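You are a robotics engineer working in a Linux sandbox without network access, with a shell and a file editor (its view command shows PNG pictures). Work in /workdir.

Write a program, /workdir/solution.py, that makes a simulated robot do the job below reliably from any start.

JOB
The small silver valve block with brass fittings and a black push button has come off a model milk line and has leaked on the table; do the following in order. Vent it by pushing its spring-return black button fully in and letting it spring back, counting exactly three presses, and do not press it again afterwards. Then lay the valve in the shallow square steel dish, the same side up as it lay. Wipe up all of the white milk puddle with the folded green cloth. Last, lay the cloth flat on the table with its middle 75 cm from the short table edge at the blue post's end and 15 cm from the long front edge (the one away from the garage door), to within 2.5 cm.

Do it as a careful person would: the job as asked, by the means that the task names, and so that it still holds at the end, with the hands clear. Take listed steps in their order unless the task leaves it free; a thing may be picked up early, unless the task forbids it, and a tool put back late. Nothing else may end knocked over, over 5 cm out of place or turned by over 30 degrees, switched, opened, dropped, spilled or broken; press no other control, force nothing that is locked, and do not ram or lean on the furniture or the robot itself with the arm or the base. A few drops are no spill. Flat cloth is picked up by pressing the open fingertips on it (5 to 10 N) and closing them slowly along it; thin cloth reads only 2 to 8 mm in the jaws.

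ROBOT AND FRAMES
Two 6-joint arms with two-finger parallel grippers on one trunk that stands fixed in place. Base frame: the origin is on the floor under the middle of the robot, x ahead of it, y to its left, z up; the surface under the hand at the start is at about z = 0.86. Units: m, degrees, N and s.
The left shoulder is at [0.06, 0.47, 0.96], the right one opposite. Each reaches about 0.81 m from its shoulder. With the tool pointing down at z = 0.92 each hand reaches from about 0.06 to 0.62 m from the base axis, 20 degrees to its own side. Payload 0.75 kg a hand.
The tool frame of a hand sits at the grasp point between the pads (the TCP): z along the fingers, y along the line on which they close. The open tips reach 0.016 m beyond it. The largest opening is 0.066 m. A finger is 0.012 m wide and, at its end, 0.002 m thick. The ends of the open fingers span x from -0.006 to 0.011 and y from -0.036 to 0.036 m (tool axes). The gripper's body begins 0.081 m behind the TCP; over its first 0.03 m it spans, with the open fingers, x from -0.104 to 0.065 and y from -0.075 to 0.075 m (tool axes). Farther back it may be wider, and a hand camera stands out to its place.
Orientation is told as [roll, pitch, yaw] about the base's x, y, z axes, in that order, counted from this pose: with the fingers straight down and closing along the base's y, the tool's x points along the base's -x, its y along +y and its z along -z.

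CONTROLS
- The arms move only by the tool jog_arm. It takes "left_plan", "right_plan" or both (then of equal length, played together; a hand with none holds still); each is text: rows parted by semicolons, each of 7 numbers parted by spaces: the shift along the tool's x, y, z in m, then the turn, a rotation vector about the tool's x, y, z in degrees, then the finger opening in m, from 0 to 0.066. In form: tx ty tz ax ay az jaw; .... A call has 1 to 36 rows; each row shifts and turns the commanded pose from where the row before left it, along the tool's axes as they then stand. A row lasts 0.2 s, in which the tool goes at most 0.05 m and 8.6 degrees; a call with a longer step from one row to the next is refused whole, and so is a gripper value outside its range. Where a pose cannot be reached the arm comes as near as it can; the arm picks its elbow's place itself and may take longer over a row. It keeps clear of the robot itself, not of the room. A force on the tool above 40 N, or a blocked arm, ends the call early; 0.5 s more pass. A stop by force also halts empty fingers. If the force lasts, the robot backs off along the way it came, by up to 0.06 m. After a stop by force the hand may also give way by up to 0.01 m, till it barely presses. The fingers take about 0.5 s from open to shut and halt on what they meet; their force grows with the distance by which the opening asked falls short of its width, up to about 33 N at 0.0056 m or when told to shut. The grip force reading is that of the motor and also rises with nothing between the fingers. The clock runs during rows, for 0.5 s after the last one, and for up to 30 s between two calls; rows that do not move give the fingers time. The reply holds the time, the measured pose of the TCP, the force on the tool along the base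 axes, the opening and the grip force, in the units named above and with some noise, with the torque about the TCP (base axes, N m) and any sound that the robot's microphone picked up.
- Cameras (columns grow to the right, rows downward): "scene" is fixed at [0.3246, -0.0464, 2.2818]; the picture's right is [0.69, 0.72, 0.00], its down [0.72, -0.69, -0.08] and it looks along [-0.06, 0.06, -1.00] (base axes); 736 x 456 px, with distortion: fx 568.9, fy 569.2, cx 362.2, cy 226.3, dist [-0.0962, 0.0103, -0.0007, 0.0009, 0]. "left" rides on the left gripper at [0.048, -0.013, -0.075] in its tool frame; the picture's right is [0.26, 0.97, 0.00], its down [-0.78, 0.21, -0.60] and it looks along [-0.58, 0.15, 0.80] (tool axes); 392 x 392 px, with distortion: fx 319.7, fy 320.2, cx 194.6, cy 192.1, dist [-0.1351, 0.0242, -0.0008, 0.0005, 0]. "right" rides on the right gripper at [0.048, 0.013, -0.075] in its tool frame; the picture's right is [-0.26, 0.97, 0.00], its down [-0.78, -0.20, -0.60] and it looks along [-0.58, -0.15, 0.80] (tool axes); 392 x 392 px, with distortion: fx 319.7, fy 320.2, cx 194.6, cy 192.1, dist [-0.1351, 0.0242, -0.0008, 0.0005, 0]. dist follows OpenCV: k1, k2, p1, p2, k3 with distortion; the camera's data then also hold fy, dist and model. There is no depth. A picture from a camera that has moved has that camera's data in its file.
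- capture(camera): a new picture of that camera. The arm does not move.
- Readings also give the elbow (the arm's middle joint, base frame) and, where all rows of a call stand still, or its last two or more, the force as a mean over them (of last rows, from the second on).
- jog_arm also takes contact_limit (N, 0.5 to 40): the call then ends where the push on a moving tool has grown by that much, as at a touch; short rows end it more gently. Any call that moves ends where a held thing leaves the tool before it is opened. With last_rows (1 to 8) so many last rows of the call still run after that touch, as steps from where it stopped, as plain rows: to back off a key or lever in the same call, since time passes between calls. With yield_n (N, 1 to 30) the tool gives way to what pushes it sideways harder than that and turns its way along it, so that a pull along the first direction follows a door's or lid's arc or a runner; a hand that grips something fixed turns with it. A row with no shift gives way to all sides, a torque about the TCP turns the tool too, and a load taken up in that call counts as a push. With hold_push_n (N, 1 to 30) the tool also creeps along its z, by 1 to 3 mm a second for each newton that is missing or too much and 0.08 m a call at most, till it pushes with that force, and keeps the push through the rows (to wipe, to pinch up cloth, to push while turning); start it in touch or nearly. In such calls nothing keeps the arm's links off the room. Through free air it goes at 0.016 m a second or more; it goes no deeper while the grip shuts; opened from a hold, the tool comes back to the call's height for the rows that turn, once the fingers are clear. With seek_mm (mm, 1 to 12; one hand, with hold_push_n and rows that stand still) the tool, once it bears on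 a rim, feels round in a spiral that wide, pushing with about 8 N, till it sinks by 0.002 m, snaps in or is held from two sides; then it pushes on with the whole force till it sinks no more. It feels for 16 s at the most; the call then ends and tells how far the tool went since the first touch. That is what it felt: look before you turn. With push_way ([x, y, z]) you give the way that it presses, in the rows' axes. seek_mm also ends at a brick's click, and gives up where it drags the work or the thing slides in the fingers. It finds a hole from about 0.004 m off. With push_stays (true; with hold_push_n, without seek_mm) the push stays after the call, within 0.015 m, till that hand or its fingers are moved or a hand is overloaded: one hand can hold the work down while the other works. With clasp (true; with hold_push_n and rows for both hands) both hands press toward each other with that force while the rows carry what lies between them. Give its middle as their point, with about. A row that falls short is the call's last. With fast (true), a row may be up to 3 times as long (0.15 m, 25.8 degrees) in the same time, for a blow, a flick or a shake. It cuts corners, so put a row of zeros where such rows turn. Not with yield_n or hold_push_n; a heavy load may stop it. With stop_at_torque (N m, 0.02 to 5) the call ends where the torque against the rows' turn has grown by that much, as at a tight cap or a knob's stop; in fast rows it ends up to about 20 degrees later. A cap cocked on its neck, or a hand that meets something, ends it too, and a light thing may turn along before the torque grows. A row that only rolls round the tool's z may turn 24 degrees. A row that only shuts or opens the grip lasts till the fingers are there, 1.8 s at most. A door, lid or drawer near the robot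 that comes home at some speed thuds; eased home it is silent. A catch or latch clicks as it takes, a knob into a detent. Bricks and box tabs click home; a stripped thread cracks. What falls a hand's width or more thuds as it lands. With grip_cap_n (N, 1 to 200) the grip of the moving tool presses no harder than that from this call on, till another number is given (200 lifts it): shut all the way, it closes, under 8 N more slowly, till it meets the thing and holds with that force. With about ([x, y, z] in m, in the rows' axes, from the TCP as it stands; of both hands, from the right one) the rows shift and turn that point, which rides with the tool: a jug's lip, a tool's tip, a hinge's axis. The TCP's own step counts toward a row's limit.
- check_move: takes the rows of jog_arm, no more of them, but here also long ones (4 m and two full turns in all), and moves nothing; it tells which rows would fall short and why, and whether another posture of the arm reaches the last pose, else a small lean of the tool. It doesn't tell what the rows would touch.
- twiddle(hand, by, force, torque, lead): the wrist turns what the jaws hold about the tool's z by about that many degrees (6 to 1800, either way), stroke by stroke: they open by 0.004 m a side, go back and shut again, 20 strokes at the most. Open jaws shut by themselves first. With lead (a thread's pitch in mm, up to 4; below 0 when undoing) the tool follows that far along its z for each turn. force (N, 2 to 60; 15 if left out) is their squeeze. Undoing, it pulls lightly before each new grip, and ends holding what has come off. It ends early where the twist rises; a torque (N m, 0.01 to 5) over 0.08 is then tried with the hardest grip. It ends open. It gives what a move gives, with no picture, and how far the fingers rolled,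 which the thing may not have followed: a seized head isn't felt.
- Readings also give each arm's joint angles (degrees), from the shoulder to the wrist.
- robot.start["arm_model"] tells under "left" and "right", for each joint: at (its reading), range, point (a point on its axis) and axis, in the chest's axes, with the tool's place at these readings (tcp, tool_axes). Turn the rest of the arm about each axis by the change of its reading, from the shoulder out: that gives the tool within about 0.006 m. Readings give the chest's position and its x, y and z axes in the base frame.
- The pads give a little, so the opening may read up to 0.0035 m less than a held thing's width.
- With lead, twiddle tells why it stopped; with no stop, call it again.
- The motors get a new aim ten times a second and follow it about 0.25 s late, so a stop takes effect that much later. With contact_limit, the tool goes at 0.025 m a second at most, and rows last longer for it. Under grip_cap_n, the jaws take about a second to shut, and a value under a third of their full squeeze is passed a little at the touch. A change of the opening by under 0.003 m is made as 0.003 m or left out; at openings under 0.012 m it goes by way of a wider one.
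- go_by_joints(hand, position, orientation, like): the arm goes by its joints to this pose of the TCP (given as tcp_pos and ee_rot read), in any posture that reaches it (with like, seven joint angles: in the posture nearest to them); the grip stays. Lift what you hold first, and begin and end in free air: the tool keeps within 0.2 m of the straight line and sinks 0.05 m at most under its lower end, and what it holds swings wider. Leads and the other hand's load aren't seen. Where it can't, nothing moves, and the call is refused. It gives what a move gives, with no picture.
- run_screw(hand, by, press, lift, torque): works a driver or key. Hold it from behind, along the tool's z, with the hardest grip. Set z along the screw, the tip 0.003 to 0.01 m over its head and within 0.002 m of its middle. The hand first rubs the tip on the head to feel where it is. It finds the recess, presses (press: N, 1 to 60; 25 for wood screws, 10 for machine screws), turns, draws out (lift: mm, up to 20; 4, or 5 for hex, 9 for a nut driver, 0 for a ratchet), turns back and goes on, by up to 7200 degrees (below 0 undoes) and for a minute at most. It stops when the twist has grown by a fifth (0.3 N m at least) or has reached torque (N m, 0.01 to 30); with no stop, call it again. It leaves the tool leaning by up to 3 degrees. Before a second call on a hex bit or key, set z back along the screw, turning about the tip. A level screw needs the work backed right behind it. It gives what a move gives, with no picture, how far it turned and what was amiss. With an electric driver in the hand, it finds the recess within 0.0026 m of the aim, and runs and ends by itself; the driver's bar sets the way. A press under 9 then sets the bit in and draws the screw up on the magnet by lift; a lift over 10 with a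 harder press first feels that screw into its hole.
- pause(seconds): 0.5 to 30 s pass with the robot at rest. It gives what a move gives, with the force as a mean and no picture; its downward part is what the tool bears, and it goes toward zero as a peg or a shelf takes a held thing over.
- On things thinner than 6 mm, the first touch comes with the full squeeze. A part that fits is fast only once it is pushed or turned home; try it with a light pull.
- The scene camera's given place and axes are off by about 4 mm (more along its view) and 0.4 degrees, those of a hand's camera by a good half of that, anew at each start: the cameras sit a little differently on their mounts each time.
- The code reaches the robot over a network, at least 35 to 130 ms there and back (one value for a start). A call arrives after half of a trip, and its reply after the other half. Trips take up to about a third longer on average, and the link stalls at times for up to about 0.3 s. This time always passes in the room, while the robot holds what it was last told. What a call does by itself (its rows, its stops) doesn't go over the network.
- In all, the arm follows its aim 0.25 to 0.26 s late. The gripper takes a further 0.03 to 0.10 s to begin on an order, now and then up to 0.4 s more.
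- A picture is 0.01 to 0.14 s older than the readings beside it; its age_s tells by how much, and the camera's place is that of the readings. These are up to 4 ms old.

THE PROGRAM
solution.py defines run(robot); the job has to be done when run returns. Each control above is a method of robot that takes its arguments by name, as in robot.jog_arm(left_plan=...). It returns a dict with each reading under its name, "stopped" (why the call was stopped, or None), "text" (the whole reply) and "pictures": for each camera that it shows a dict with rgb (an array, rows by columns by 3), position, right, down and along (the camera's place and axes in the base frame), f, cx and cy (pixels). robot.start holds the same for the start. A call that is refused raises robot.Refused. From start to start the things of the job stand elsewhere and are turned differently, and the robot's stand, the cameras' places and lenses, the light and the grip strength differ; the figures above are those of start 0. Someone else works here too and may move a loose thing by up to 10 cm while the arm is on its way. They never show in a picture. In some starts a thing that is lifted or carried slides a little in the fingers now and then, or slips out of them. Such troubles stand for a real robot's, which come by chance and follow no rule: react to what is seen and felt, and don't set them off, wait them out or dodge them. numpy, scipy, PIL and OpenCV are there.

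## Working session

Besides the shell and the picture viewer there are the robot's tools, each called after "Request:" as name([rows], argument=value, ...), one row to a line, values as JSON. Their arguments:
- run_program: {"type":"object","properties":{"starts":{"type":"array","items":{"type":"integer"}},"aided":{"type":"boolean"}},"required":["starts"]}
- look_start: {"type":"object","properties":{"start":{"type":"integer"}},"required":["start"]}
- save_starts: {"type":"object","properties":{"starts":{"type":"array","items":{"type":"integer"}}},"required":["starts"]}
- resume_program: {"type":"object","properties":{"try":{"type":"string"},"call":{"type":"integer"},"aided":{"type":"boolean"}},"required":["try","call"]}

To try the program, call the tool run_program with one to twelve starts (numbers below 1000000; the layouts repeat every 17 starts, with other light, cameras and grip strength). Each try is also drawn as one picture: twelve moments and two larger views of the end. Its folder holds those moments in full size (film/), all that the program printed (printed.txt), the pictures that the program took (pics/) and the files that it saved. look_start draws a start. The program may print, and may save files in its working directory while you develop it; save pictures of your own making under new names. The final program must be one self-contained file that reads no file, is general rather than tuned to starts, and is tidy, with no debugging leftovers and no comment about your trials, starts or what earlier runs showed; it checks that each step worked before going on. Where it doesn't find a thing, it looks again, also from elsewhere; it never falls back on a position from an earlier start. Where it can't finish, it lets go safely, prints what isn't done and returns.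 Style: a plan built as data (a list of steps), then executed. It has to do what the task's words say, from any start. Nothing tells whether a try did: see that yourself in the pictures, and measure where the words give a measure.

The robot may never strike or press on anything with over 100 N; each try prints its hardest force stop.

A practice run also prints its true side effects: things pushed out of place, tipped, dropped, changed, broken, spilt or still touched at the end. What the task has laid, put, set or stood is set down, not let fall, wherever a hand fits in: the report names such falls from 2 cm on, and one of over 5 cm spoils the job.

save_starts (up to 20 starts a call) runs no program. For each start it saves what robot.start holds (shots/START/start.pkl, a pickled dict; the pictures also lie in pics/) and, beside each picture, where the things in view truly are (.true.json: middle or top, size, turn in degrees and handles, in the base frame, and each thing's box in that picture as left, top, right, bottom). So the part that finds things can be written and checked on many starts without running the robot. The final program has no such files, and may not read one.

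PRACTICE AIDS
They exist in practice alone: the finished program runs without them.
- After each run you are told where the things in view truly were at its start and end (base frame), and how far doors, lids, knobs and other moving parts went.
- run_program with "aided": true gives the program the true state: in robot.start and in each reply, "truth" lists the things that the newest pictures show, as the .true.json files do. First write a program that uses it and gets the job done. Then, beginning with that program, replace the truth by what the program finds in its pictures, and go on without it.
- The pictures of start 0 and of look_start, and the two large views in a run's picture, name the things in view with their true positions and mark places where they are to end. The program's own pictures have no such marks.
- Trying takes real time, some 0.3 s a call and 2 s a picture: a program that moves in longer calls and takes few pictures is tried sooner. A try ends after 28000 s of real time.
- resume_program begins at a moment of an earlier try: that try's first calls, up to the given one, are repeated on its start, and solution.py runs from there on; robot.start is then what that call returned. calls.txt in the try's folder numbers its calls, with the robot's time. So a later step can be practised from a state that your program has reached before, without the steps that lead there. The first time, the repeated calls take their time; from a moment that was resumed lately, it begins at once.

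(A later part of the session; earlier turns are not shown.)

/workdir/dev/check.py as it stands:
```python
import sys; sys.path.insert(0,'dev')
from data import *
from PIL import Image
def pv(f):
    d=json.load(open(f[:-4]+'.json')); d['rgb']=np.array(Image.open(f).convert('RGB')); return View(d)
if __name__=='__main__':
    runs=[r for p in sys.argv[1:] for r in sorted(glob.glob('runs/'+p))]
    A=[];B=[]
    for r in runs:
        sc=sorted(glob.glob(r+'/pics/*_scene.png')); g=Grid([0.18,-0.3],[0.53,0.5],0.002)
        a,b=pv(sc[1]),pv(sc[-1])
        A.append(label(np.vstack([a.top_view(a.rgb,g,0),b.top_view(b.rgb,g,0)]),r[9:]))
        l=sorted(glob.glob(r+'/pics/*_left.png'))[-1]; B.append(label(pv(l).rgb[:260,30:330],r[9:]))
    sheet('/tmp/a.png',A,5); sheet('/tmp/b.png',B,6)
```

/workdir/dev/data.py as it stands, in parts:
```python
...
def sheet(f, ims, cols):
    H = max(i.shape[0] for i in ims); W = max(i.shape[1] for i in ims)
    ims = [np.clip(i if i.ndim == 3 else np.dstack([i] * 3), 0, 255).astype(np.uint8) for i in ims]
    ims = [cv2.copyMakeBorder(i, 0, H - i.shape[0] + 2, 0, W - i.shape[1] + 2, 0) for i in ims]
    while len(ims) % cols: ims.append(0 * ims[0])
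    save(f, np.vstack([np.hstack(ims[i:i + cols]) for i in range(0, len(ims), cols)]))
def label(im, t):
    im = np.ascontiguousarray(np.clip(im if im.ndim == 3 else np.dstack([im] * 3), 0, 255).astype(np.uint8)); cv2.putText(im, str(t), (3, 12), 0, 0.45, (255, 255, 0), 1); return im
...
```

View /tmp/a.png

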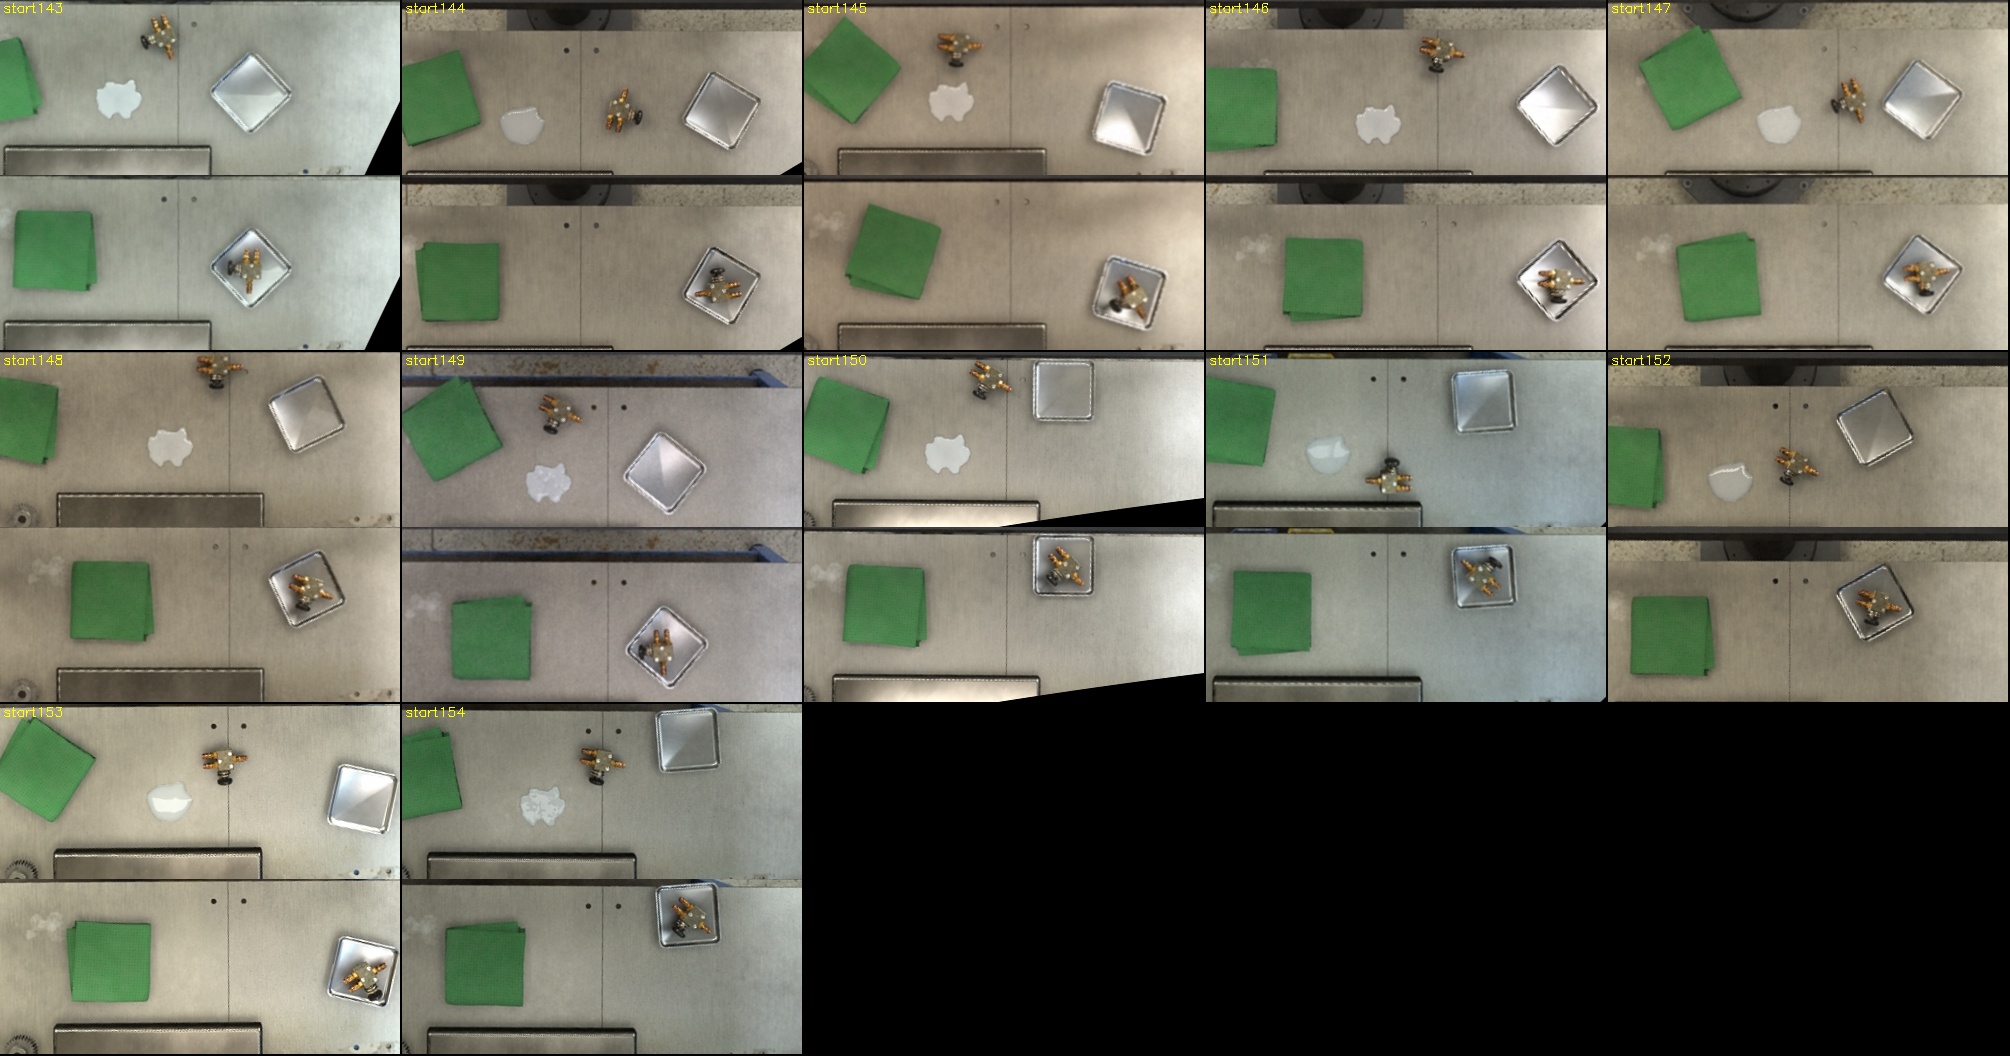

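View /tmp/b.png

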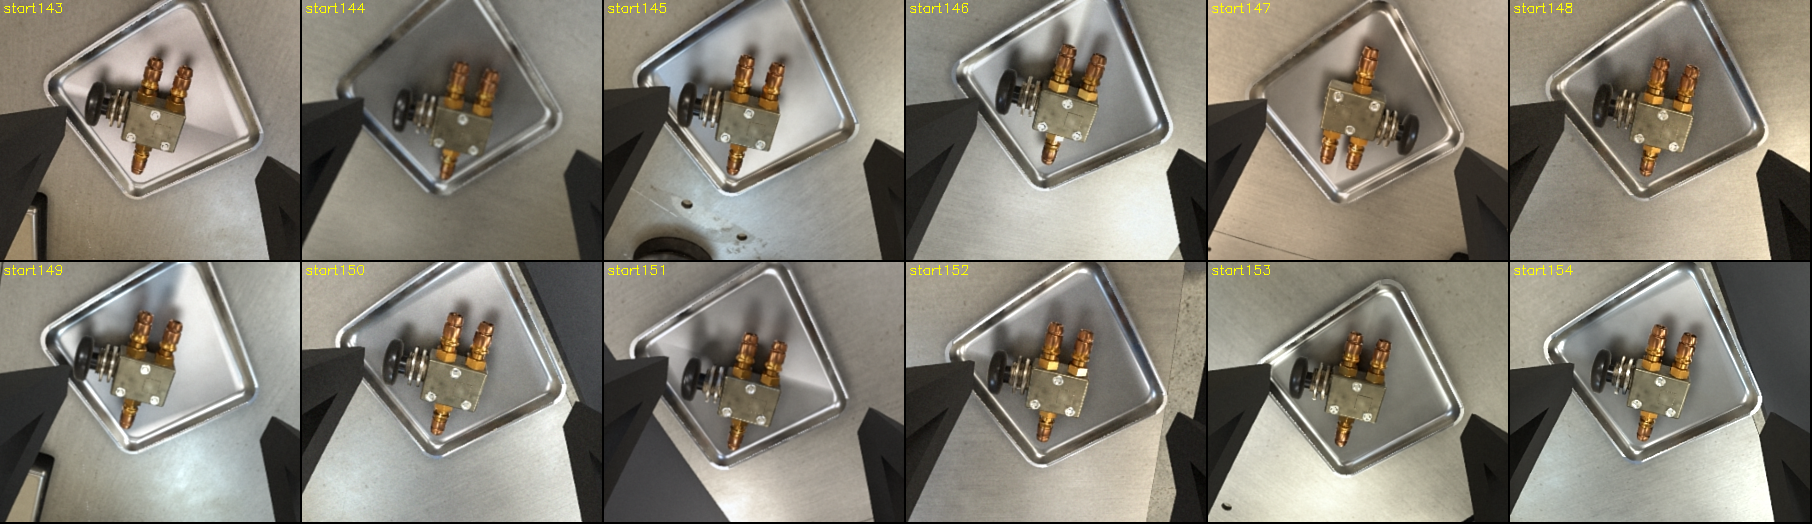

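View /tmp/s149.png

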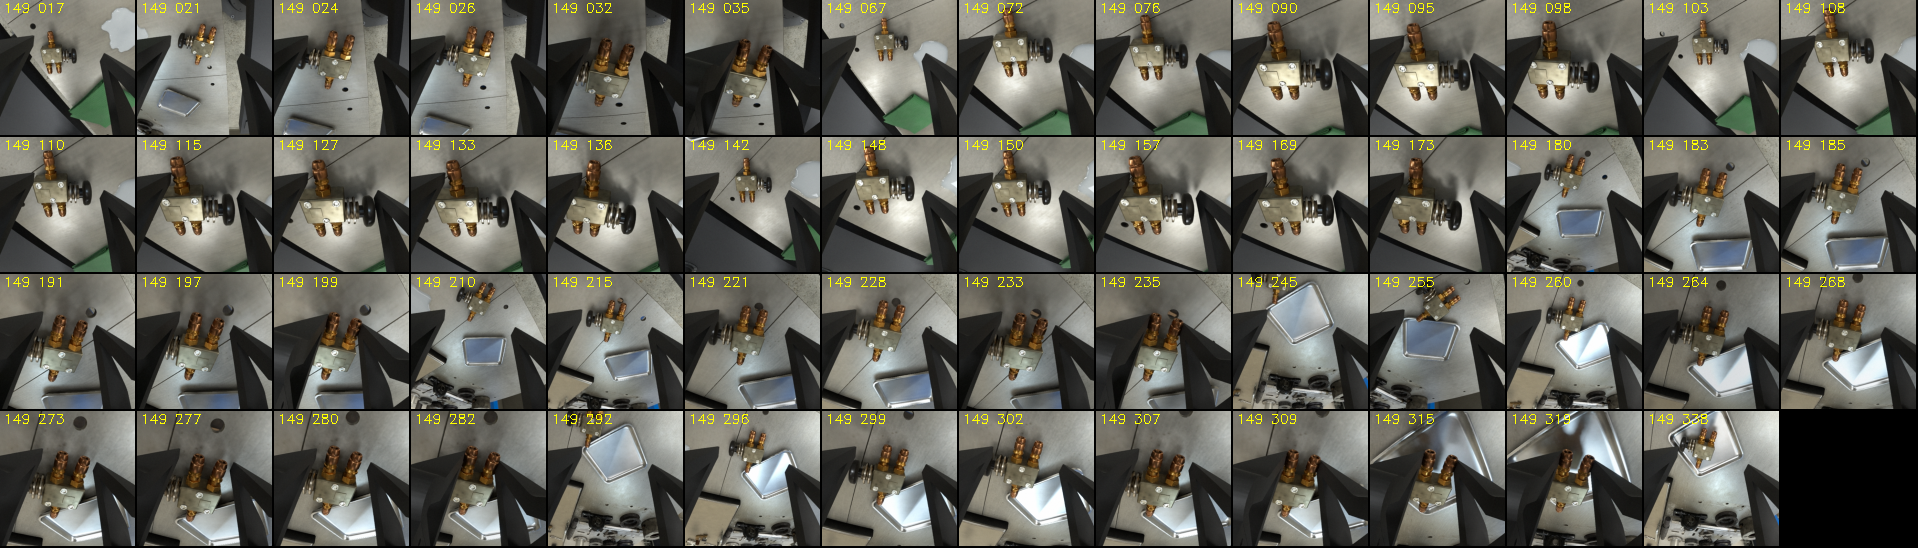

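View /tmp/s146.png

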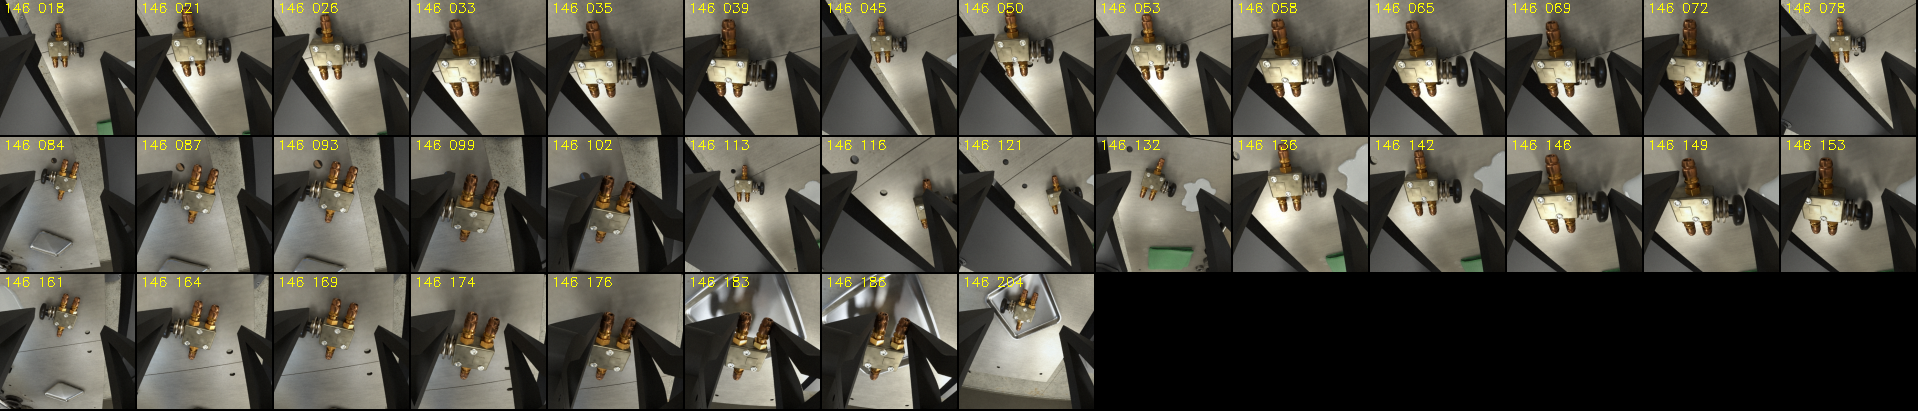

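View /tmp/s154.png

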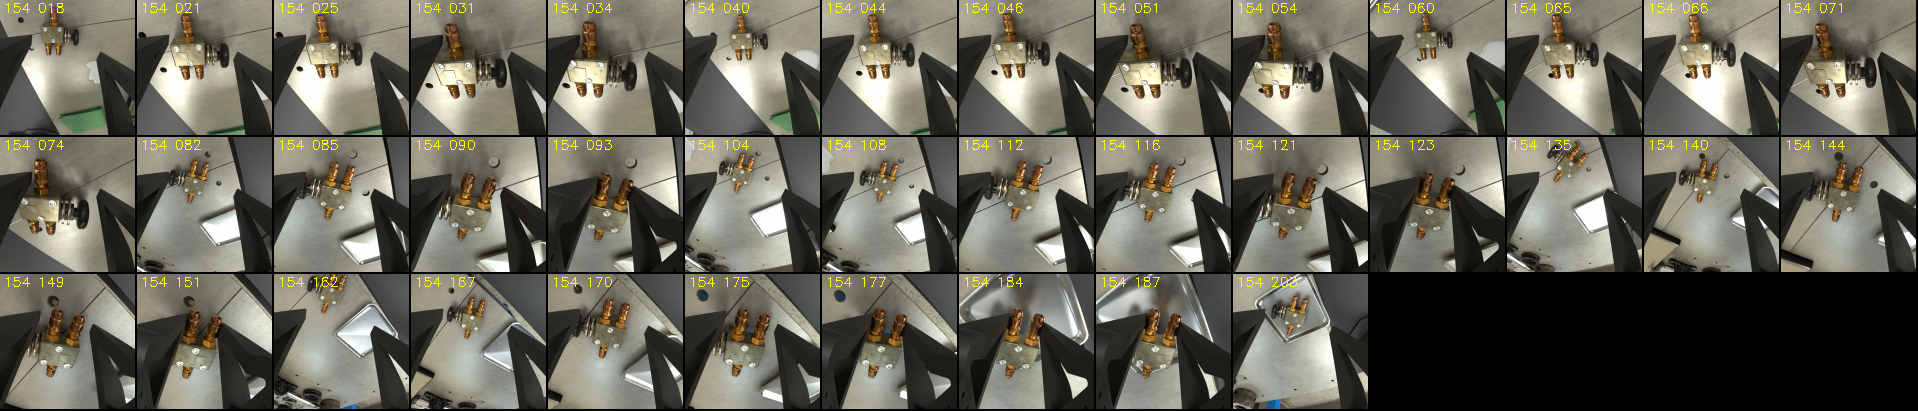

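```bash
cd /workdir && wc -l solution.py && grep -n "^def \|^class \|    def " solution.py
```

```text
1014 solution.py
15:class Trouble(Exception):
19:def turn(vector):
23:def turn_of(matrix):
27:def spin(yaw):
31:def tool_axes(roll=0.0, pitch=0.0, yaw=0.0):
35:def bearing(vector):
39:def heading(axes):
43:def wrap(angle, period=360.0):
47:def at(xy, height):
52:def apart(one, other):
57:def blur(image, sigma):
61:def disc(radius):
67:class Grid:
70:    def __init__(self, low, high, step):
76:    def around(cls, middle, reach, step):
79:    def place(self, cell):
83:class View:
86:    def __init__(self, picture):
95:    def project(self, points):
106:    def top_view(self, image, grid, height):
112:    def hide(self, points, margin):
117:    def balanced(self):
129:class Arm:
137:    def __init__(self, robot, side):
148:    def note(self, reply):
156:    def wrist(self, place, axes):
160:    def wrist_angle(self, place, axes):
164:    def pose_at(self, point, axes, offset=(0, 0, 0), span=0.585):
174:    def rows_to(self, place, axes, step, twist=8.0):
189:    def rest(self, rows):
192:    def play(self, rows, push=None):
208:    def move(self, place, axes, step=0.04, twist=8.0):
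211:    def reach(self, place, axes, within, step=0.02, twist=8.0):
227:    def touch_down(self, push):
235:    def set_down(self, drop):
243:    def lift(self, height):
248:    def swing(self, angles):
256:    def park(self):
262:    def unpark(self):
267:    def grip(self, jaw, rows=1):
276:    def look(self):
288:    def sight_fingertips(self, view):
292:        def pixels(shift):
320:def lathe(axis, middle, profile):
328:def valve_parts():
349:class Valve:
352:    def __init__(self, origin, axes, match=0.0):
355:    def point(self, millimetres):
359:    def middle(self):
362:    def changed(self, by):
367:    def drawn(self, view, corner, size, fine=3):
371:        def distance(part):
382:def warmth_and_darkness(view):
389:def spot_valve(view, grid):
399:        def probe(channel, spots):
413:def fit_valve(view, guess):
426:    def warmth(by):
433:        def soft(difference):
458:def find_edge(view, grid, facing, leeway):
463:    def beside(image, cells):
481:def find_front_edge(view):
486:def crossing(one, other, distances):
491:def spot_dish(view, grid):
520:def fit_dish(view, guess):
533:    def poses(by):
537:    def contrasts(by):
543:    def cost(by):
556:def sight_dish(view, near):
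562:def green_cells(view, grid, height):
567:def find_cloth(view):
584:def shows_cloth(view, cloth):
594:def find_milk(view, grid):
628:class Job:
629:    def __init__(self, robot):
637:    def use(self, arm):
642:    def overview(self):
647:    def look_from_above(self, y):
662:    def anchored(self, view):
678:    def find(self, name, finder, view=None):
688:    def from_edges(self, places):
692:    def milk_in(self, view, grid):
698:    def survey(self):
699:        def short_edge(view):
707:        def puddle(view):
721:    def sight_valve(self, view):
730:    def view_valve(self, yaw):
743:    def grasp_pose(self, grasp, yaw, height=0.0):
746:    def grasp_yaw(self, grasp):
750:    def room(self, places):
754:    def room_for(self, grasp):
758:    def lies_handy(self):
764:    def line_up(self, grasp, yaw, height, within):
780:    def close_in(self, grasp, choosy=False):
794:    def press_button(self):
803:    def vent(self):
816:    def holding(self):
819:    def carry(self, place, axes, within=0.003):
828:    def pick_up_valve(self):
837:    def let_go(self):
846:    def easiest_turn(self, place, yaws):
851:        def effort(yaw):
858:    def shift_valve(self):
869:    def carry_over_dish(self):
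888:    def valve_is_in_dish(self):
898:    def lay_valve_in_dish(self):
913:    def cloth_for_right_hand(self):
920:    def bear_on_cloth(self, farthest):
937:    def slide_cloth(self, path):
952:    def strokes_over(self, milk):
961:    def wipe(self):
976:    def lay_cloth(self):
987:    def withdraw(self):
1005:def run(robot):
```

```bash
cd /workdir && sed -n 620,1014p solution.py
```

```text
         Grasp((21.0, 34.0, 6.0), 0.032, 0.011, (-90, -84, -96, -78, -102))]
PRESSES = 3
PAD_X, CARRY_HEIGHT, WIPE_PUSH = 0.003, 0.024, 7
CLOTH_GOAL = np.array([0.15, 0.75])  # from the front edge, from the short edge
STRIP_DEPTH = 0.275                  # how far from the front edge the table is clear
EDGE_LIP = 0.008                     # how far the short edge lies beyond the bright top's border


class Job:
    def __init__(self, robot):
        self.robot = robot
        self.left, self.right = Arm(robot, "left"), Arm(robot, "right")
        self.front = self.short = self.valve = self.dish = self.cloth = self.puddle = None
        self.landmark = self.scene_hidden = self.grasp = self.rest_z = None

    # ------------------------------------------------------------ looking

    def use(self, arm):
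        (self.right if arm is self.left else self.left).park()
        arm.unpark()
        return arm

    def overview(self):
        self.left.park()
        self.right.park()
        return View(self.robot.capture(camera="scene")["pictures"]["scene"])

    def look_from_above(self, y):
        """A hand camera's picture from high over a part of the clear strip, which runs between the fingers."""
        arm = self.use(self.left if y > 0 else self.right)
        eye = at([0.25, np.copysign(np.clip(abs(y), 0.15, 0.4), y)], 0.52)
        along = at([0.34, y], 0) - eye
        right = np.cross([-0.4, np.copysign(1, y), 0], along)
        axes = np.column_stack([right, np.cross(along, right), along])
        axes = axes / np.linalg.norm(axes, axis=0) @ arm.camera_axes.T
        arm.lift(0.08)
        arm.swing([0])
        arm.reach(eye - axes @ arm.camera_place, axes, 0.01, step=0.04)
        view = arm.look()
        arm.swing([0])
        return self.anchored(view)

    def anchored(self, view):
        """Corrects a hand camera's pose, so that the front edge and the dish show where they were first seen.

        Until the front edge is known, the robot is taken to stand square to it.
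        """
        edge = find_front_edge(view)
        if edge:
            inside = edge.offset - view.eye[:2] @ edge.outward
            front = self.front or Edge(edge.length, np.array([-1.0, 0.0]), inside - view.eye[0])
            view.axes = spin(bearing(front.outward) - bearing(edge.outward)) @ view.axes
            view.eye[:2] += (front.offset - view.eye[:2] @ front.outward - inside) * front.outward
        dish = self.landmark and spot_dish(view, Grid.around(self.landmark.origin, 0.15, 0.002))
        if dish and apart(dish.origin, self.landmark.origin) < 0.07:
            view.eye[1] += self.landmark.origin[1] - dish.origin[1]
        return view

    def find(self, name, finder, view=None):
        """Looks with the scene camera, and failing that with the hands from several places."""
        found = finder(view or self.overview())
        for y in (0.45, 0.15, 0.07, -0.1, -0.35, 0.58):
            if found is None:
                found = finder(self.look_from_above(y))
        if found is None:
            raise Trouble(f"the {name} was not found")
        return found

    def from_edges(self, places):
        """How far places are from the front edge and from the short edge."""
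        return np.stack([edge.offset - places[..., :2] @ edge.outward for edge in (self.front, self.short)], -1)

    def milk_in(self, view, grid):
        """The patches of milk on the clear strip of the table, largest first."""
        return [patch for patch in find_milk(view, grid)
                if 0.02 < self.front.offset - patch.mean(0) @ self.front.outward < STRIP_DEPTH
                and apart(patch.mean(0), self.dish.origin) > 0.09]

    def survey(self):
        def short_edge(view):
            grid = Grid([0.15, self.dish.origin[1] + 0.09], [0.65, 0.95], 0.002)
            edge = find_edge(view, grid, bearing(self.front.outward) - 90, 1 if view is scene else 4)
            if edge.length > 0.06:
                outward = spin(-90)[:2, :2] @ self.front.outward
                abreast = crossing(self.front, edge, [CLOTH_GOAL[0], -EDGE_LIP])
                return Edge(edge.length, outward, abreast @ outward)

        def puddle(view):
            patches = self.milk_in(view, Grid.around(self.valve.middle, 0.35, 0.002))
            return patches[0] if patches and len(patches[0]) > 800 else None

        scene = self.overview()
        self.front = self.find("table's front edge", find_front_edge, scene)
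        self.dish = self.landmark = self.find("dish", lambda view: spot_dish(view, WORK_AREA), scene)
        self.short = self.find("table's short edge", short_edge, scene)
        self.valve = self.find("valve", lambda view: spot_valve(view, WORK_AREA), scene)
        self.puddle = self.find("puddle", puddle, scene)
        self.scene_hidden = puddle(scene) is None

    # ------------------------------------------------------------ the valve

    def sight_valve(self, view):
        """Brings the valve's pose up to date from a hand camera's picture; False if it doesn't show."""
        valve = fit_valve(view, self.valve)
        if valve is None:
            guess = spot_valve(view, Grid.around(self.valve.middle, 0.18, 0.002))
            valve = guess and fit_valve(view, guess)
        self.valve = valve or self.valve
        return valve is not None

    def view_valve(self, yaw):
        """Takes a close picture of the valve from above, searching for it if it has been moved."""
        for again in range(4):
            arm = self.use(self.left)
            arm.lift(0.07)
            arm.grip(OPEN)
            arm.reach(*arm.pose_at(self.valve.middle, tool_axes(yaw=yaw + 40 * again), (-0.04, 0, 0.11)), 0.006, 0.04)
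            view = arm.look()
            if self.sight_valve(view):
                return view
            self.valve = self.find("valve", lambda picture: spot_valve(picture, WORK_AREA))
        raise Trouble("the hand camera does not show the valve")

    def grasp_pose(self, grasp, yaw, height=0.0):
        return self.left.pose_at(self.valve.point(grasp.spot), self.valve.axes @ spin(yaw) @ DOWN, (PAD_X, 0, height))

    def grasp_yaw(self, grasp):
        return min(grasp.yaws, key=lambda yaw: max(Arm.WRIST_RANGE,
                                                   abs(self.left.wrist_angle(*self.grasp_pose(grasp, yaw)))))

    def room(self, places):
        """How far places are from the dish and from what stands behind the clear strip."""
        return np.minimum(STRIP_DEPTH - self.from_edges(places)[:, 0], apart(places, self.dish.origin) - 0.085)

    def room_for(self, grasp):
        corners = [[x, sign * (500 * grasp.opening + 8), 0] for x in (-8, 8) for sign in (-1, 1)]
        return self.room(self.valve.point(grasp.spot + corners @ spin(grasp.yaws[0]).T)).min()

    def lies_handy(self):
        """Whether the tool can stand upright over the valve, with room for the fingers and for the valve's recoil."""
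        upright = -self.grasp_pose(SQUEEZE, self.grasp_yaw(SQUEEZE))[1][:, 2] @ self.valve.axes[:, 2]
        return (upright > np.cos(np.radians(5.5)) and self.from_edges(self.valve.middle)[0] > 0.03
                and self.room_for(SQUEEZE) > 0 and self.room(self.valve.point(VALVE_POINTS)).min() > 0.01)

    def line_up(self, grasp, yaw, height, within):
        """Moves and looks till the fingers are there; False if they are held up or the valve has gone."""
        arm, held_up = self.left, 0
        for tries in range(5):
            held_up += not arm.reach(*self.grasp_pose(grasp, yaw, height), within)
            before = self.valve.point(VALVE_POINTS)
            if not self.sight_valve(arm.look()) or apart(before, self.valve.point(VALVE_POINTS)).max() > 0.02:
                break
            place, axes = self.grasp_pose(grasp, yaw, height)
            miss = np.abs((place - arm.position) @ axes * [1, 1, 0.5]).max() / within
            if max(miss, abs(turn_of(axes @ arm.axes.T)[2]) / 1.5) < 1.2 + 0.2 * tries:
                return True
            if held_up > 1:
                break
        return False

    def close_in(self, grasp, choosy=False):
        """Brings the open fingers round the valve; False if that fails or, when choosy, the valve lies awkwardly."""
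        for _ in range(2):
            self.view_valve(heading(self.valve.axes) + self.grasp_yaw(grasp))
            if choosy and not self.lies_handy():
                break
            yaw = self.grasp_yaw(grasp)
            if self.line_up(grasp, yaw, 0.035, 0.002):
                self.left.grip(grasp.opening)
                if self.line_up(grasp, yaw, 0.0, 0.001 if grasp is SQUEEZE else 0.002):
                    self.grasp = grasp
                    return True
        return False

    def press_button(self):
        """Squeezes and releases, each in one stroke so that the button can't bounce; gives how often it clicked."""
        arm = self.left
        clicks = arm.clicks
        arm.grip(SQUEEZE.width - 0.01)
        arm.grip(OPEN)
        self.sight_valve(arm.look())
        return arm.clicks - clicks

    def vent(self):
        presses, moved = 0, False
        for _ in range(4 * PRESSES):
            moved = not self.close_in(SQUEEZE, choosy=not moved)
            if moved:
                self.shift_valve()
            else:
                presses += self.press_button()
            if presses >= PRESSES:
                break
        if presses != PRESSES:
            raise Trouble(f"the button went in {presses} times")

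    def holding(self):
        return abs(self.left.width - self.grasp.width) < 0.006

    def carry(self, place, axes, within=0.003):
        """Moves the held valve's middle there, turned so; False if it has slipped out."""
        arm = self.left
        offset, lie = arm.axes.T @ (self.valve.middle - arm.position), arm.axes.T @ self.valve.axes
        arm.reach(*arm.pose_at(place, axes @ lie.T, offset), within, step=0.012, twist=5.0)
        axes = arm.axes @ lie
        self.valve = Valve(arm.position + arm.axes @ offset - axes @ VALVE_MIDDLE / 1000, axes)
        return self.holding()

    def pick_up_valve(self):
        grasps = sorted(HOLDS, key=lambda grasp: -min(self.room_for(grasp), 0.01))
        if not any(self.close_in(grasp) for grasp in 2 * grasps):
            raise Trouble("the fingers could not be brought round the valve")
        self.rest_z = self.valve.middle[2]
        self.left.grip(0.0, 8)
        self.sight_valve(self.left.look())
        return self.holding() and self.carry(self.valve.middle + CARRY_HEIGHT * UP, self.valve.axes)

    def let_go(self):
        """Sets down what the left hand holds, and opens it."""
        if self.left.jaw == 0:
            if self.left.width > 0.004:
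                self.left.set_down(self.valve.middle[2] - self.rest_z + 0.005)
            self.left.grip(min(OPEN, self.left.width + 0.014), 5)
        self.left.lift(0.07)
        self.left.grip(OPEN)

    def easiest_turn(self, place, yaws):
        """Of these headings for the held valve at a place, the one that turns the wrist least."""
        arm = self.left
        now = arm.wrist_angle(arm.position, arm.axes)

        def effort(yaw):
            change = spin(yaw - heading(self.valve.axes))
            angle = arm.wrist_angle(place + change @ (arm.position - self.valve.middle), change @ arm.axes)
            return abs(angle - now) + 10 * max(0, abs(angle) - 130)

        return min(yaws, key=effort)

    def shift_valve(self):
        """Moves the valve to the nearest roomy place at which the tool can stand upright over it."""
        places = WORK_AREA.place(np.argwhere(WORK_AREA.x > 0)[::7])
        crowded = np.max([0.09 - self.from_edges(places)[:, 0], 0.09 - self.room(places),
                          apart(places, self.left.shoulder) - 0.5, 0.12 - apart(places, self.puddle.mean(0))], 0)
        place = places[np.argmin(apart(places, self.valve.middle) + 20 * np.maximum(crowded, 0))]
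        if self.pick_up_valve():
            place = at(place, AXIS_HEIGHT + CARRY_HEIGHT)
            self.carry(place, spin(self.easiest_turn(place, range(0, 360, 10))))
        self.let_go()

    def carry_over_dish(self):
        """Brings the held valve over the dish's middle, along a diagonal; False if no dish shows there."""
        over = (AXIS_HEIGHT + CARRY_HEIGHT) * UP
        for _ in range(4):
            place = self.dish.origin + self.dish.axes @ over
            yaw = self.easiest_turn(place, heading(self.dish.axes) + np.arange(45, 360, 90))
            if not self.carry(place, self.dish.axes @ spin(yaw - heading(self.dish.axes))):
                return False
            view = self.left.look()
            self.sight_valve(view)
            view.hide(self.valve.point(VALVE_POINTS), 4)
            dish = fit_dish(view, self.dish)
            if dish is None:
                return False
            self.dish = dish
            if apart(self.valve.middle, dish.origin + dish.axes @ over) < 0.005:
                break
        return True

    def valve_is_in_dish(self):
        view = self.view_valve(heading(self.left.axes @ DOWN))
        view.hide(self.valve.point(VALVE_POINTS), 4)
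        dish = sight_dish(view, self.valve.middle)
        if dish is None:
            self.dish = self.find("dish", lambda picture: spot_dish(picture, WORK_AREA))
            self.valve = self.find("valve", lambda picture: spot_valve(picture, WORK_AREA))
        self.dish = dish or self.dish
        return np.abs((self.valve.point(VALVE_POINTS) - self.dish.origin) @ self.dish.axes)[:, :2].max() < DISH_ROOM

    def lay_valve_in_dish(self):
        wary = True
        for _ in range(7):
            if self.pick_up_valve():
                home = self.valve
                if not self.carry_over_dish() and self.holding() and wary:
                    self.carry(home.middle, home.axes)
                    wary = False
            self.let_go()
            if self.valve_is_in_dish():
                return
        raise Trouble("the valve does not lie in the dish")

    # ------------------------------------------------------------ the cloth

    def cloth_for_right_hand(self):
        """The cloth's middle as the right hand's own camera has it from nearby."""
        arm = self.use(self.right)
        axes = tool_axes(yaw=bearing(self.cloth.middle - arm.shoulder[:2]))
        arm.reach(*arm.pose_at(at(self.cloth.middle, CLOTH_TOP), axes, (-0.07, -0.02, 0.15)), 0.006, 0.04)
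        return (find_cloth(arm.look()) or self.cloth).middle

    def bear_on_cloth(self, farthest):
        """Presses the open fingertips on the cloth's middle; gives the tool's axes that square the cloth up."""
        for again in range(4):
            middle = self.cloth_for_right_hand() if self.scene_hidden != again % 2 else self.cloth.middle
            arm = self.use(self.right)
            upright = tool_axes(yaw=bearing(farthest - arm.shoulder[:2]))
            squared = arm.pose_at(at(farthest, CLOTH_TOP), upright, (PAD_X, 0, 0.016), span=0.56)[1]
            axes = spin(wrap(self.cloth.yaw - bearing(self.front.outward), 90)) @ squared
            touching = at(middle, CLOTH_TOP) - axes @ (PAD_X, 0, 0.016)
            arm.move(*arm.pose_at(touching + 0.07 * UP, axes))
            arm.reach(touching + 0.02 * UP, axes, 0.003)
            if shows_cloth(arm.look(), Cloth(middle, self.cloth.yaw)):
                arm.touch_down(WIPE_PUSH)
                return spin(heading(squared) - heading(axes)) @ arm.aim_axes
            self.cloth = self.find("cloth", find_cloth)
        raise Trouble("the hand camera does not show the cloth")

    def slide_cloth(self, path):
        """Slides the cloth, square to the table, through places given from its edges; gives a new overview."""
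        arm = self.right
        places = [crossing(self.front, self.short, distances) for distances in path]
        axes = self.bear_on_cloth(max(places + [self.cloth.middle], key=lambda place: apart(place, arm.shoulder)))
        offset = arm.axes.T @ (at(self.cloth.middle, CLOTH_TOP) - arm.position)
        for place in places + places[-1:]:
            shift = (at(place, 0) - axes @ offset - arm.position) * [1, 1, 0]
            if not arm.play(arm.rows_to(arm.aim + shift, axes, step=0.006, twist=3.0), WIPE_PUSH):
                break
        arm.move(np.r_[arm.position[:2], arm.aim[2]], arm.aim_axes)
        view = self.overview()
        self.cloth = self.find("cloth", find_cloth, view)
        return view

    def strokes_over(self, milk):
        """A path that passes the cloth over the milk twice, well beyond it, and draws it off again."""
        spread = self.from_edges(milk)
        (near, first), (far, _) = spread.min(0), spread.max(0)
        lane = np.clip((near + far) / 2, CLOTH_HALF, STRIP_DEPTH - CLOTH_HALF - 0.012)
        start = self.from_edges(self.puddle)[:, 1].max() + 0.04 + CLOTH_HALF
        end = max(first - 0.045, self.from_edges(self.dish.origin)[1] + 0.105) + CLOTH_HALF
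        return [(lane, start), (lane, end), (lane, end + 0.09), (lane, end), (lane, start)]

    def wipe(self):
        self.cloth = self.find("cloth", find_cloth)
        milk = self.puddle
        self.slide_cloth([(CLOTH_GOAL[0], self.strokes_over(milk)[0][1])])
        for _ in range(4):
            view = self.slide_cloth(self.strokes_over(milk))
            if self.scene_hidden:
                view = self.look_from_above(self.puddle[:, 1].mean() + 0.1)
            patches = [patch for patch in self.milk_in(view, Grid.around(self.puddle.mean(0), 0.2, 0.002))
                       if apart(patch.mean(0), self.puddle).min() < 0.07]
            if not patches:
                return
            milk = np.vstack(patches)
        raise Trouble("some milk is left")

    def lay_cloth(self):
        extra = np.zeros(2)
        for _ in range(6):
            self.slide_cloth([CLOTH_GOAL + extra])
            miss = CLOTH_GOAL - self.from_edges(self.cloth.middle)
            if np.linalg.norm(miss) < 0.007:
                return
            extra = np.clip(miss / 2, -0.006, 0.006)
        if np.linalg.norm(miss) > 0.02:
            raise Trouble(f"the cloth lies {100 * np.linalg.norm(miss):.1f} cm from its place")

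    def withdraw(self):
        """Lets go and lifts both hands clear, as far as the robot still allows."""
        for action in (self.let_go, lambda: self.right.lift(0.1)):
            try:
                action()
            except self.robot.Refused as refusal:
                print(f"A hand could not be withdrawn: {refusal}")


PLAN = [
    ("look over the table", Job.survey),
    ("press the button three times", Job.vent),
    ("lay the valve in the dish", Job.lay_valve_in_dish),
    ("wipe up the milk", Job.wipe),
    ("lay the cloth in its place", Job.lay_cloth),
]


def run(robot):
    job = Job(robot)
    for number, (name, step) in enumerate(PLAN):
        try:
            step(job)
        except (Trouble, robot.Refused) as trouble:
            print(f"Stopped: {trouble}. Not done: {'; '.join(name for name, _ in PLAN[number:])}.")
            job.withdraw()
            return
        print(f"Done: {name}.")
```

```bash
cd /workdir && cat mk.sh; ls dev; cat > /tmp/big.py <<'E'
import sys; sys.path.insert(0,'dev')
from check import *
ims=[]
for r,ns in (('052_start154',[93,123,151,177,184]),('052_start149',[199,235,282,309,315]),('052_start146',[102,113,116,121,132])):
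    for n in ns:
        f='runs/%s/pics/%03d_left.png'%(r,n)
        ims.append(label(pv(f).rgb.copy(),r[9:]+' %d'%n))
sheet('/tmp/a.png',ims,5)
E
python3 /tmp/big.py; sed -n 90,106p runs/052_start154/calls.txt; sed -n 121,137p runs/052_start154/calls.txt; sed -n 149,163p runs/052_start154/calls.txt; sed -n 175,190p runs/052_start154/calls.txt; sed -n 100,122p runs/052_start146/calls.txt;  sed -n 33,68p runs/052_start149/calls.txt; sed -n 129,290p solution.py; sed -n 608,622p solution.py
```

```text
cd /workdir; cat src/a_base.py src/b_valve.py src/c_find.py src/d_job.py "$@" > solution.py; python3 -c "import ast;ast.parse(open('solution.py').read())"
bias.py
blind.py
calib.py
calib2.py
cam.py
check.py
data.py
dbg.py
dishbias.py
dishset.pkl
dishset.py
dishtest.py
drift.py
e1.py
e2.py
e3.py
e4.py
edge2.py
edge3.py
edge4.py
fit2.py
fit3.py
fitset.py
ik.py
ik2.py
lib0.py
mark.py
milk2.py
mont.py
occl.py
order.py
ov.py
regress.py
sceneerr.py
seq.py
solution_v1.py
solution_v3.py
solution_v4.py
spikes.py
spy.py
sqstat.py
src_v1
src_v3
sum.sh
tips.py
vant.py
vs.py
x_blind.py
x_cap.py
x_drift.py
x_edge.py
x_hold.py
x_milk.py
x_moved.py
x_probe.py
x_stat.py
x_vant.py
90 125.1 s jog_arm
91 126.1 s jog_arm
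92 126.2 s capture
93 127.5 s jog_arm
94 128.8 s jog_arm
95 129.8 s jog_arm
96 129.9 s capture
97 131.6 s jog_arm
98 133.1 s jog_arm
99 134.5 s jog_arm
100 134.6 s capture
101 138.1 s jog_arm
102 138.2 s capture
103 140.3 s jog_arm
104 141.9 s jog_arm
105 143.7 s jog_arm
106 146.4 s jog_arm
121 164.6 s jog_arm
122 166.1 s jog_arm
123 167.1 s jog_arm
124 167.2 s capture
125 170.9 s jog_arm
126 171.0 s capture
127 173.1 s jog_arm
128 174.7 s jog_arm
129 177.2 s jog_arm
130 179.2 s jog_arm
131 180.6 s jog_arm
132 181.6 s jog_arm
133 183.1 s jog_arm
134 184.3 s jog_arm
135 186.1 s jog_arm
136 186.1 s capture
137 188.1 s jog_arm
149 201.4 s capture
150 203.6 s jog_arm
151 205.1 s jog_arm
152 208.7 s jog_arm
153 210.3 s jog_arm
154 211.7 s jog_arm
155 211.7 s capture
156 213.8 s jog_arm
157 214.8 s jog_arm
158 214.9 s capture
159 216.3 s jog_arm
160 217.3 s jog_arm
161 218.3 s jog_arm
162 219.3 s jog_arm
163 220.2 s jog_arm
175 240.2 s jog_arm
176 240.3 s capture
177 242.9 s jog_arm
178 245.5 s jog_arm
179 248.3 s jog_arm
180 250.1 s jog_arm
181 251.0 s jog_arm
182 251.1 s capture
183 253.3 s jog_arm
184 255.5 s jog_arm
185 259.7 s jog_arm
186 261.0 s jog_arm
187 262.0 s jog_arm
188 263.8 s jog_arm
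189 265.3 s jog_arm
190 268.1 s jog_arm
100 145.2 s jog_arm
101 147.8 s jog_arm
102 150.4 s jog_arm
103 150.5 s capture
104 153.4 s jog_arm
105 156.1 s jog_arm
106 157.3 s jog_arm
107 161.1 s jog_arm
108 161.2 s capture
109 163.4 s jog_arm
110 164.4 s jog_arm
111 165.4 s jog_arm
112 165.5 s capture
113 166.8 s jog_arm
114 167.8 s jog_arm
115 168.9 s jog_arm
116 169.9 s jog_arm
117 170.0 s capture
118 171.5 s jog_arm
119 173.1 s jog_arm
120 174.6 s jog_arm
121 174.7 s capture
122 176.1 s jog_arm
33 60.1 s jog_arm
34 61.1 s jog_arm
35 62.0 s jog_arm
36 63.0 s jog_arm
37 64.0 s jog_arm
38 64.9 s jog_arm
39 65.9 s jog_arm
40 66.8 s jog_arm
41 67.8 s jog_arm
42 68.7 s jog_arm
43 69.7 s jog_arm
44 70.7 s jog_arm
45 71.6 s jog_arm
46 73.6 s jog_arm
47 75.3 s jog_arm
48 76.9 s jog_arm
49 78.2 s jog_arm
50 79.4 s jog_arm
51 85.8 s jog_arm
52 87.1 s jog_arm
53 87.2 s capture
54 89.5 s jog_arm
55 91.1 s jog_arm
56 92.0 s jog_arm
57 92.1 s capture
58 93.3 s jog_arm
59 94.3 s jog_arm
60 95.3 s jog_arm
61 95.3 s capture
62 96.8 s jog_arm
63 98.3 s jog_arm
64 99.7 s jog_arm
65 100.6 s jog_arm
66 101.6 s jog_arm
67 102.6 s jog_arm
68 103.5 s jog_arm
class Arm:
    """One arm. It keeps count of the commanded pose, which the soft joints trail."""

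    HAND_LENGTH, WRIST_RANGE = 0.2, 169
    TIP_CORNERS = np.array([[0.0085, -0.0337, 0.016], [0.0085, 0.0337, 0.016]])
    FINGER = [(0.016, (-0.001, 0.009), (0.001, 0.003)), (0.0, (-0.007, 0.013), (0.001, 0.008)),
              (-0.045, (-0.014, 0.027), (0.001, 0.03))]  # z, its x range, its y range from the pad

    def __init__(self, robot, side):
        self.robot, self.side, self.clicks, self.parked = robot, side, 0, False
        self.note(robot.start)
        self.aim, self.aim_axes, self.jaw = self.position, self.axes, OPEN
        self.shoulder = np.add(robot.start["chest position"], robot.start["arm_model"][side]["point"][1])
        view = View(robot.start["pictures"][side])
        self.camera_place = self.axes.T @ (view.eye - self.position)
        self.camera_axes = turn(turn_of(self.axes.T @ view.axes))
        self.camera_error = np.zeros(3)
        self.brightest = np.zeros_like(view.free)

    def note(self, reply):
        self.reply = reply
        self.position = np.array(reply[f"{self.side}_tcp_pos"], float)
        self.axes = tool_axes(*reply[f"{self.side}_ee_rot"])
        self.force = np.array(reply[f"{self.side}_contact_force"], float)
        self.width = float(reply[f"{self.side}_gripper_width"])
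        self.clicks += sum(line.count("click") for line in reply["text"].splitlines() if "heard" in line)

    def wrist(self, place, axes):
        """Where the wrist is, from the shoulder, with the tool in that pose."""
        return place - self.HAND_LENGTH * axes[:, 2] - self.shoulder

    def wrist_angle(self, place, axes):
        """The last joint's angle, but for its sign, in that pose."""
        return wrap(heading(axes @ DOWN) - bearing(self.wrist(place, axes)))

    def pose_at(self, point, axes, offset=(0, 0, 0), span=0.585):
        """The pose that has a point at this offset from the TCP, leaned outward as far as the arm's span needs."""
        sideways = spin(bearing(point - self.shoulder)) @ [0, -1, 0]
        for lean in range(40):
            leaned = turn(lean * sideways) @ axes
            place = point - leaned @ offset
            if np.linalg.norm(self.wrist(place, leaned)) < span:
                break
        return place, leaned

    def rows_to(self, place, axes, step, twist=8.0):
        """Rows along a straight line that ease to a halt, turning the way round that the wrist allows."""
        yaw = wrap(heading(axes) - heading(self.aim_axes))
        by_wrist = self.wrist_angle(place, axes) - self.wrist_angle(self.aim, self.aim_axes)
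        yaw += 360 * round((by_wrist - yaw) / 360)
        lean = turn_of((spin(yaw) @ self.aim_axes).T @ axes)
        shift = place - self.aim
        need = max(np.linalg.norm(shift) / step, (abs(yaw) + np.linalg.norm(lean)) / twist)
        shares = np.array([0.5] + [1.0] * int(need) + [0.5, 0.25] if need > 0.5 else [1.0])
        shares /= shares.sum()
        poses = [spin(yaw * done) @ self.aim_axes @ turn(lean * done) for done in np.r_[0, shares.cumsum()]]
        self.aim, self.aim_axes = np.array(place, float), axes
        return [[*(a.T @ shift * share), *turn_of(a.T @ b), self.jaw]
                for a, b, share in zip(poses, poses[1:], shares)] + self.rest(1)

    def rest(self, rows):
        return [[0.0] * 6 + [self.jaw]] * rows

    def play(self, rows, push=None):
        """Runs rows, bearing down with a force if one is given; False if the arm did not follow them."""
        options = {"hold_push_n": push, "push_way": (-UP @ self.aim_axes).tolist()} if push else {}
        for first in range(0, len(rows), 36):
            plan = "; ".join(" ".join(f"{v:.6f}" for v in row) for row in rows[first:first + 36])
            self.note(self.robot.jog_arm(**{f"{self.side}_plan": plan}, **options))
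            if self.reply["stopped"] or "out of reach" in self.reply["text"]:
                break
        else:
            if push:
                self.aim = np.r_[self.aim[:2], self.position[2]]
            if np.linalg.norm(self.aim - self.position) < 0.06:
                return True
        self.aim, self.aim_axes = self.position, self.axes
        return False

    def move(self, place, axes, step=0.04, twist=8.0):
        return self.play(self.rows_to(place, axes, step, twist))

    def reach(self, place, axes, within, step=0.02, twist=8.0):
        """Comes down on a pose, correcting the aim till the readings are there; False if it is held up."""
        for _ in range(10):
            off, skew, height = place - self.position, turn_of(axes @ self.axes.T), self.position[2]
            if np.abs(off * [1, 1, 0.6]).max() < within and np.abs(skew).max() < 1.0:
                break
            if np.linalg.norm(off) > 0.015:
                off[2] += 0.004
            aim = place + np.clip(self.aim + off - place, [-0.025, -0.025, -0.018], [0.025, 0.025, 0.04])
            if not self.move(aim, turn(skew) @ self.aim_axes, step, twist):
                return False
            if place[2] < height < self.position[2] + 0.001 and (self.force[2] > 15 or aim[2] < height - 0.02):
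                self.move(np.r_[aim[:2], height + 0.006], self.aim_axes, step)
                return False
        return True

    def touch_down(self, push):
        """Sinks till it bears on something with that force."""
        for _ in range(4):
            height = self.position[2]
            self.play(self.rest(8), push)
            if height - self.position[2] < 0.004 and self.force[2] > push:
                return

    def set_down(self, drop):
        """Sinks straight down by at most so much, till what it holds rests on something."""
        lowest = self.position[2] - drop
        for _ in range(16):
            left = self.position[2] - lowest
            if left < 0 or self.force[2] > 7 + 500 * left or not self.move(self.aim - 0.004 * UP, self.aim_axes):
                return

    def lift(self, height):
        """Goes straight up till the TCP is at least so high above the table."""
        if self.position[2] < TABLE_Z + height:
            self.reach(*self.pose_at(at(self.position, height), self.axes), 0.006)

    def swing(self, angles):
        """Passes round the shoulder, well above the table, by these angles outward from straight ahead."""
        for angle in angles:
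            axes = spin(angle * np.sign(self.shoulder[1]))
            if not any(self.move(at(self.shoulder + 0.27 * axes[:, 0], 0.24), axes @ DOWN, step)
                       for step in (0.04, 0.02)):
                raise Trouble(f"the {self.side} arm is blocked")

    def park(self):
        if not self.parked:
            self.lift(0.08)
            self.swing([0, 50, 100])
            self.parked = True

    def unpark(self):
        if self.parked:
            self.parked = False
            self.swing([50, 0])

    def grip(self, jaw, rows=1):
        """Brings the fingers to an opening over so many rows, and lets them come to rest."""
        openings = np.linspace(np.clip(self.width, 0, OPEN), jaw, rows + 1)[1:]
        self.jaw = jaw
        self.play([[0.0] * 6 + [opening] for opening in openings] + self.rest(2))
        for _ in range(2):
            if self.reply["stopped"]:
                self.play(self.rest(3))

    def look(self):
        view = View(self.robot.capture(camera=self.side)["pictures"][self.side])
        self.axes = turn(turn_of(view.axes @ self.camera_axes.T))
        self.position = view.eye - self.axes @ self.camera_place
        if self.width > OPEN - 0.0005:
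            self.sight_fingertips(view)
        view.eye = view.eye + self.axes @ self.camera_error
        for sign in (-1, 1):
            finger = [[x, sign * (self.width / 2 + y), z] for z, xs, ys in self.FINGER for x in xs for y in ys]
            view.hide(self.position + np.array(finger) @ self.axes.T, 5)
        return view

    def sight_fingertips(self, view):
        """Finds how the camera sits on its mount from the open fingertips, which are dark in every picture."""
        self.brightest = np.maximum(self.brightest, blur(view.rgb.mean(2), 0.7))
    sharp = [n for n in range(1, count + 1) if np.percentile(steps[borders == n], 30) > 0.033]
    return sorted((grid.place(np.argwhere(labels == n)) for n in sharp), key=len, reverse=True)


# ---------------------------------------------------------------- the job
# A grasp is the place between the pads in the valve's frame (mm), the opening to come with, the width
# when shut, and the tool's turns from the valve, best first. The valve is longer than the fingers
# open, so the button is pressed by a slanting squeeze against the root of the single fitting.

Grasp = namedtuple("Grasp", "spot opening width yaws")
SQUEEZE = Grasp((40.5, 22.3, 8.0), OPEN, 0.049, (-109, 71))
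HOLDS = [Grasp((18.5, -28.0, 6.0), 0.05, 0.031, (90, 84, 96, 78, 102)),
         Grasp((21.0, 34.0, 6.0), 0.032, 0.011, (-90, -84, -96, -78, -102))]
PRESSES = 3
PAD_X, CARRY_HEIGHT, WIPE_PUSH = 0.003, 0.024, 7
```

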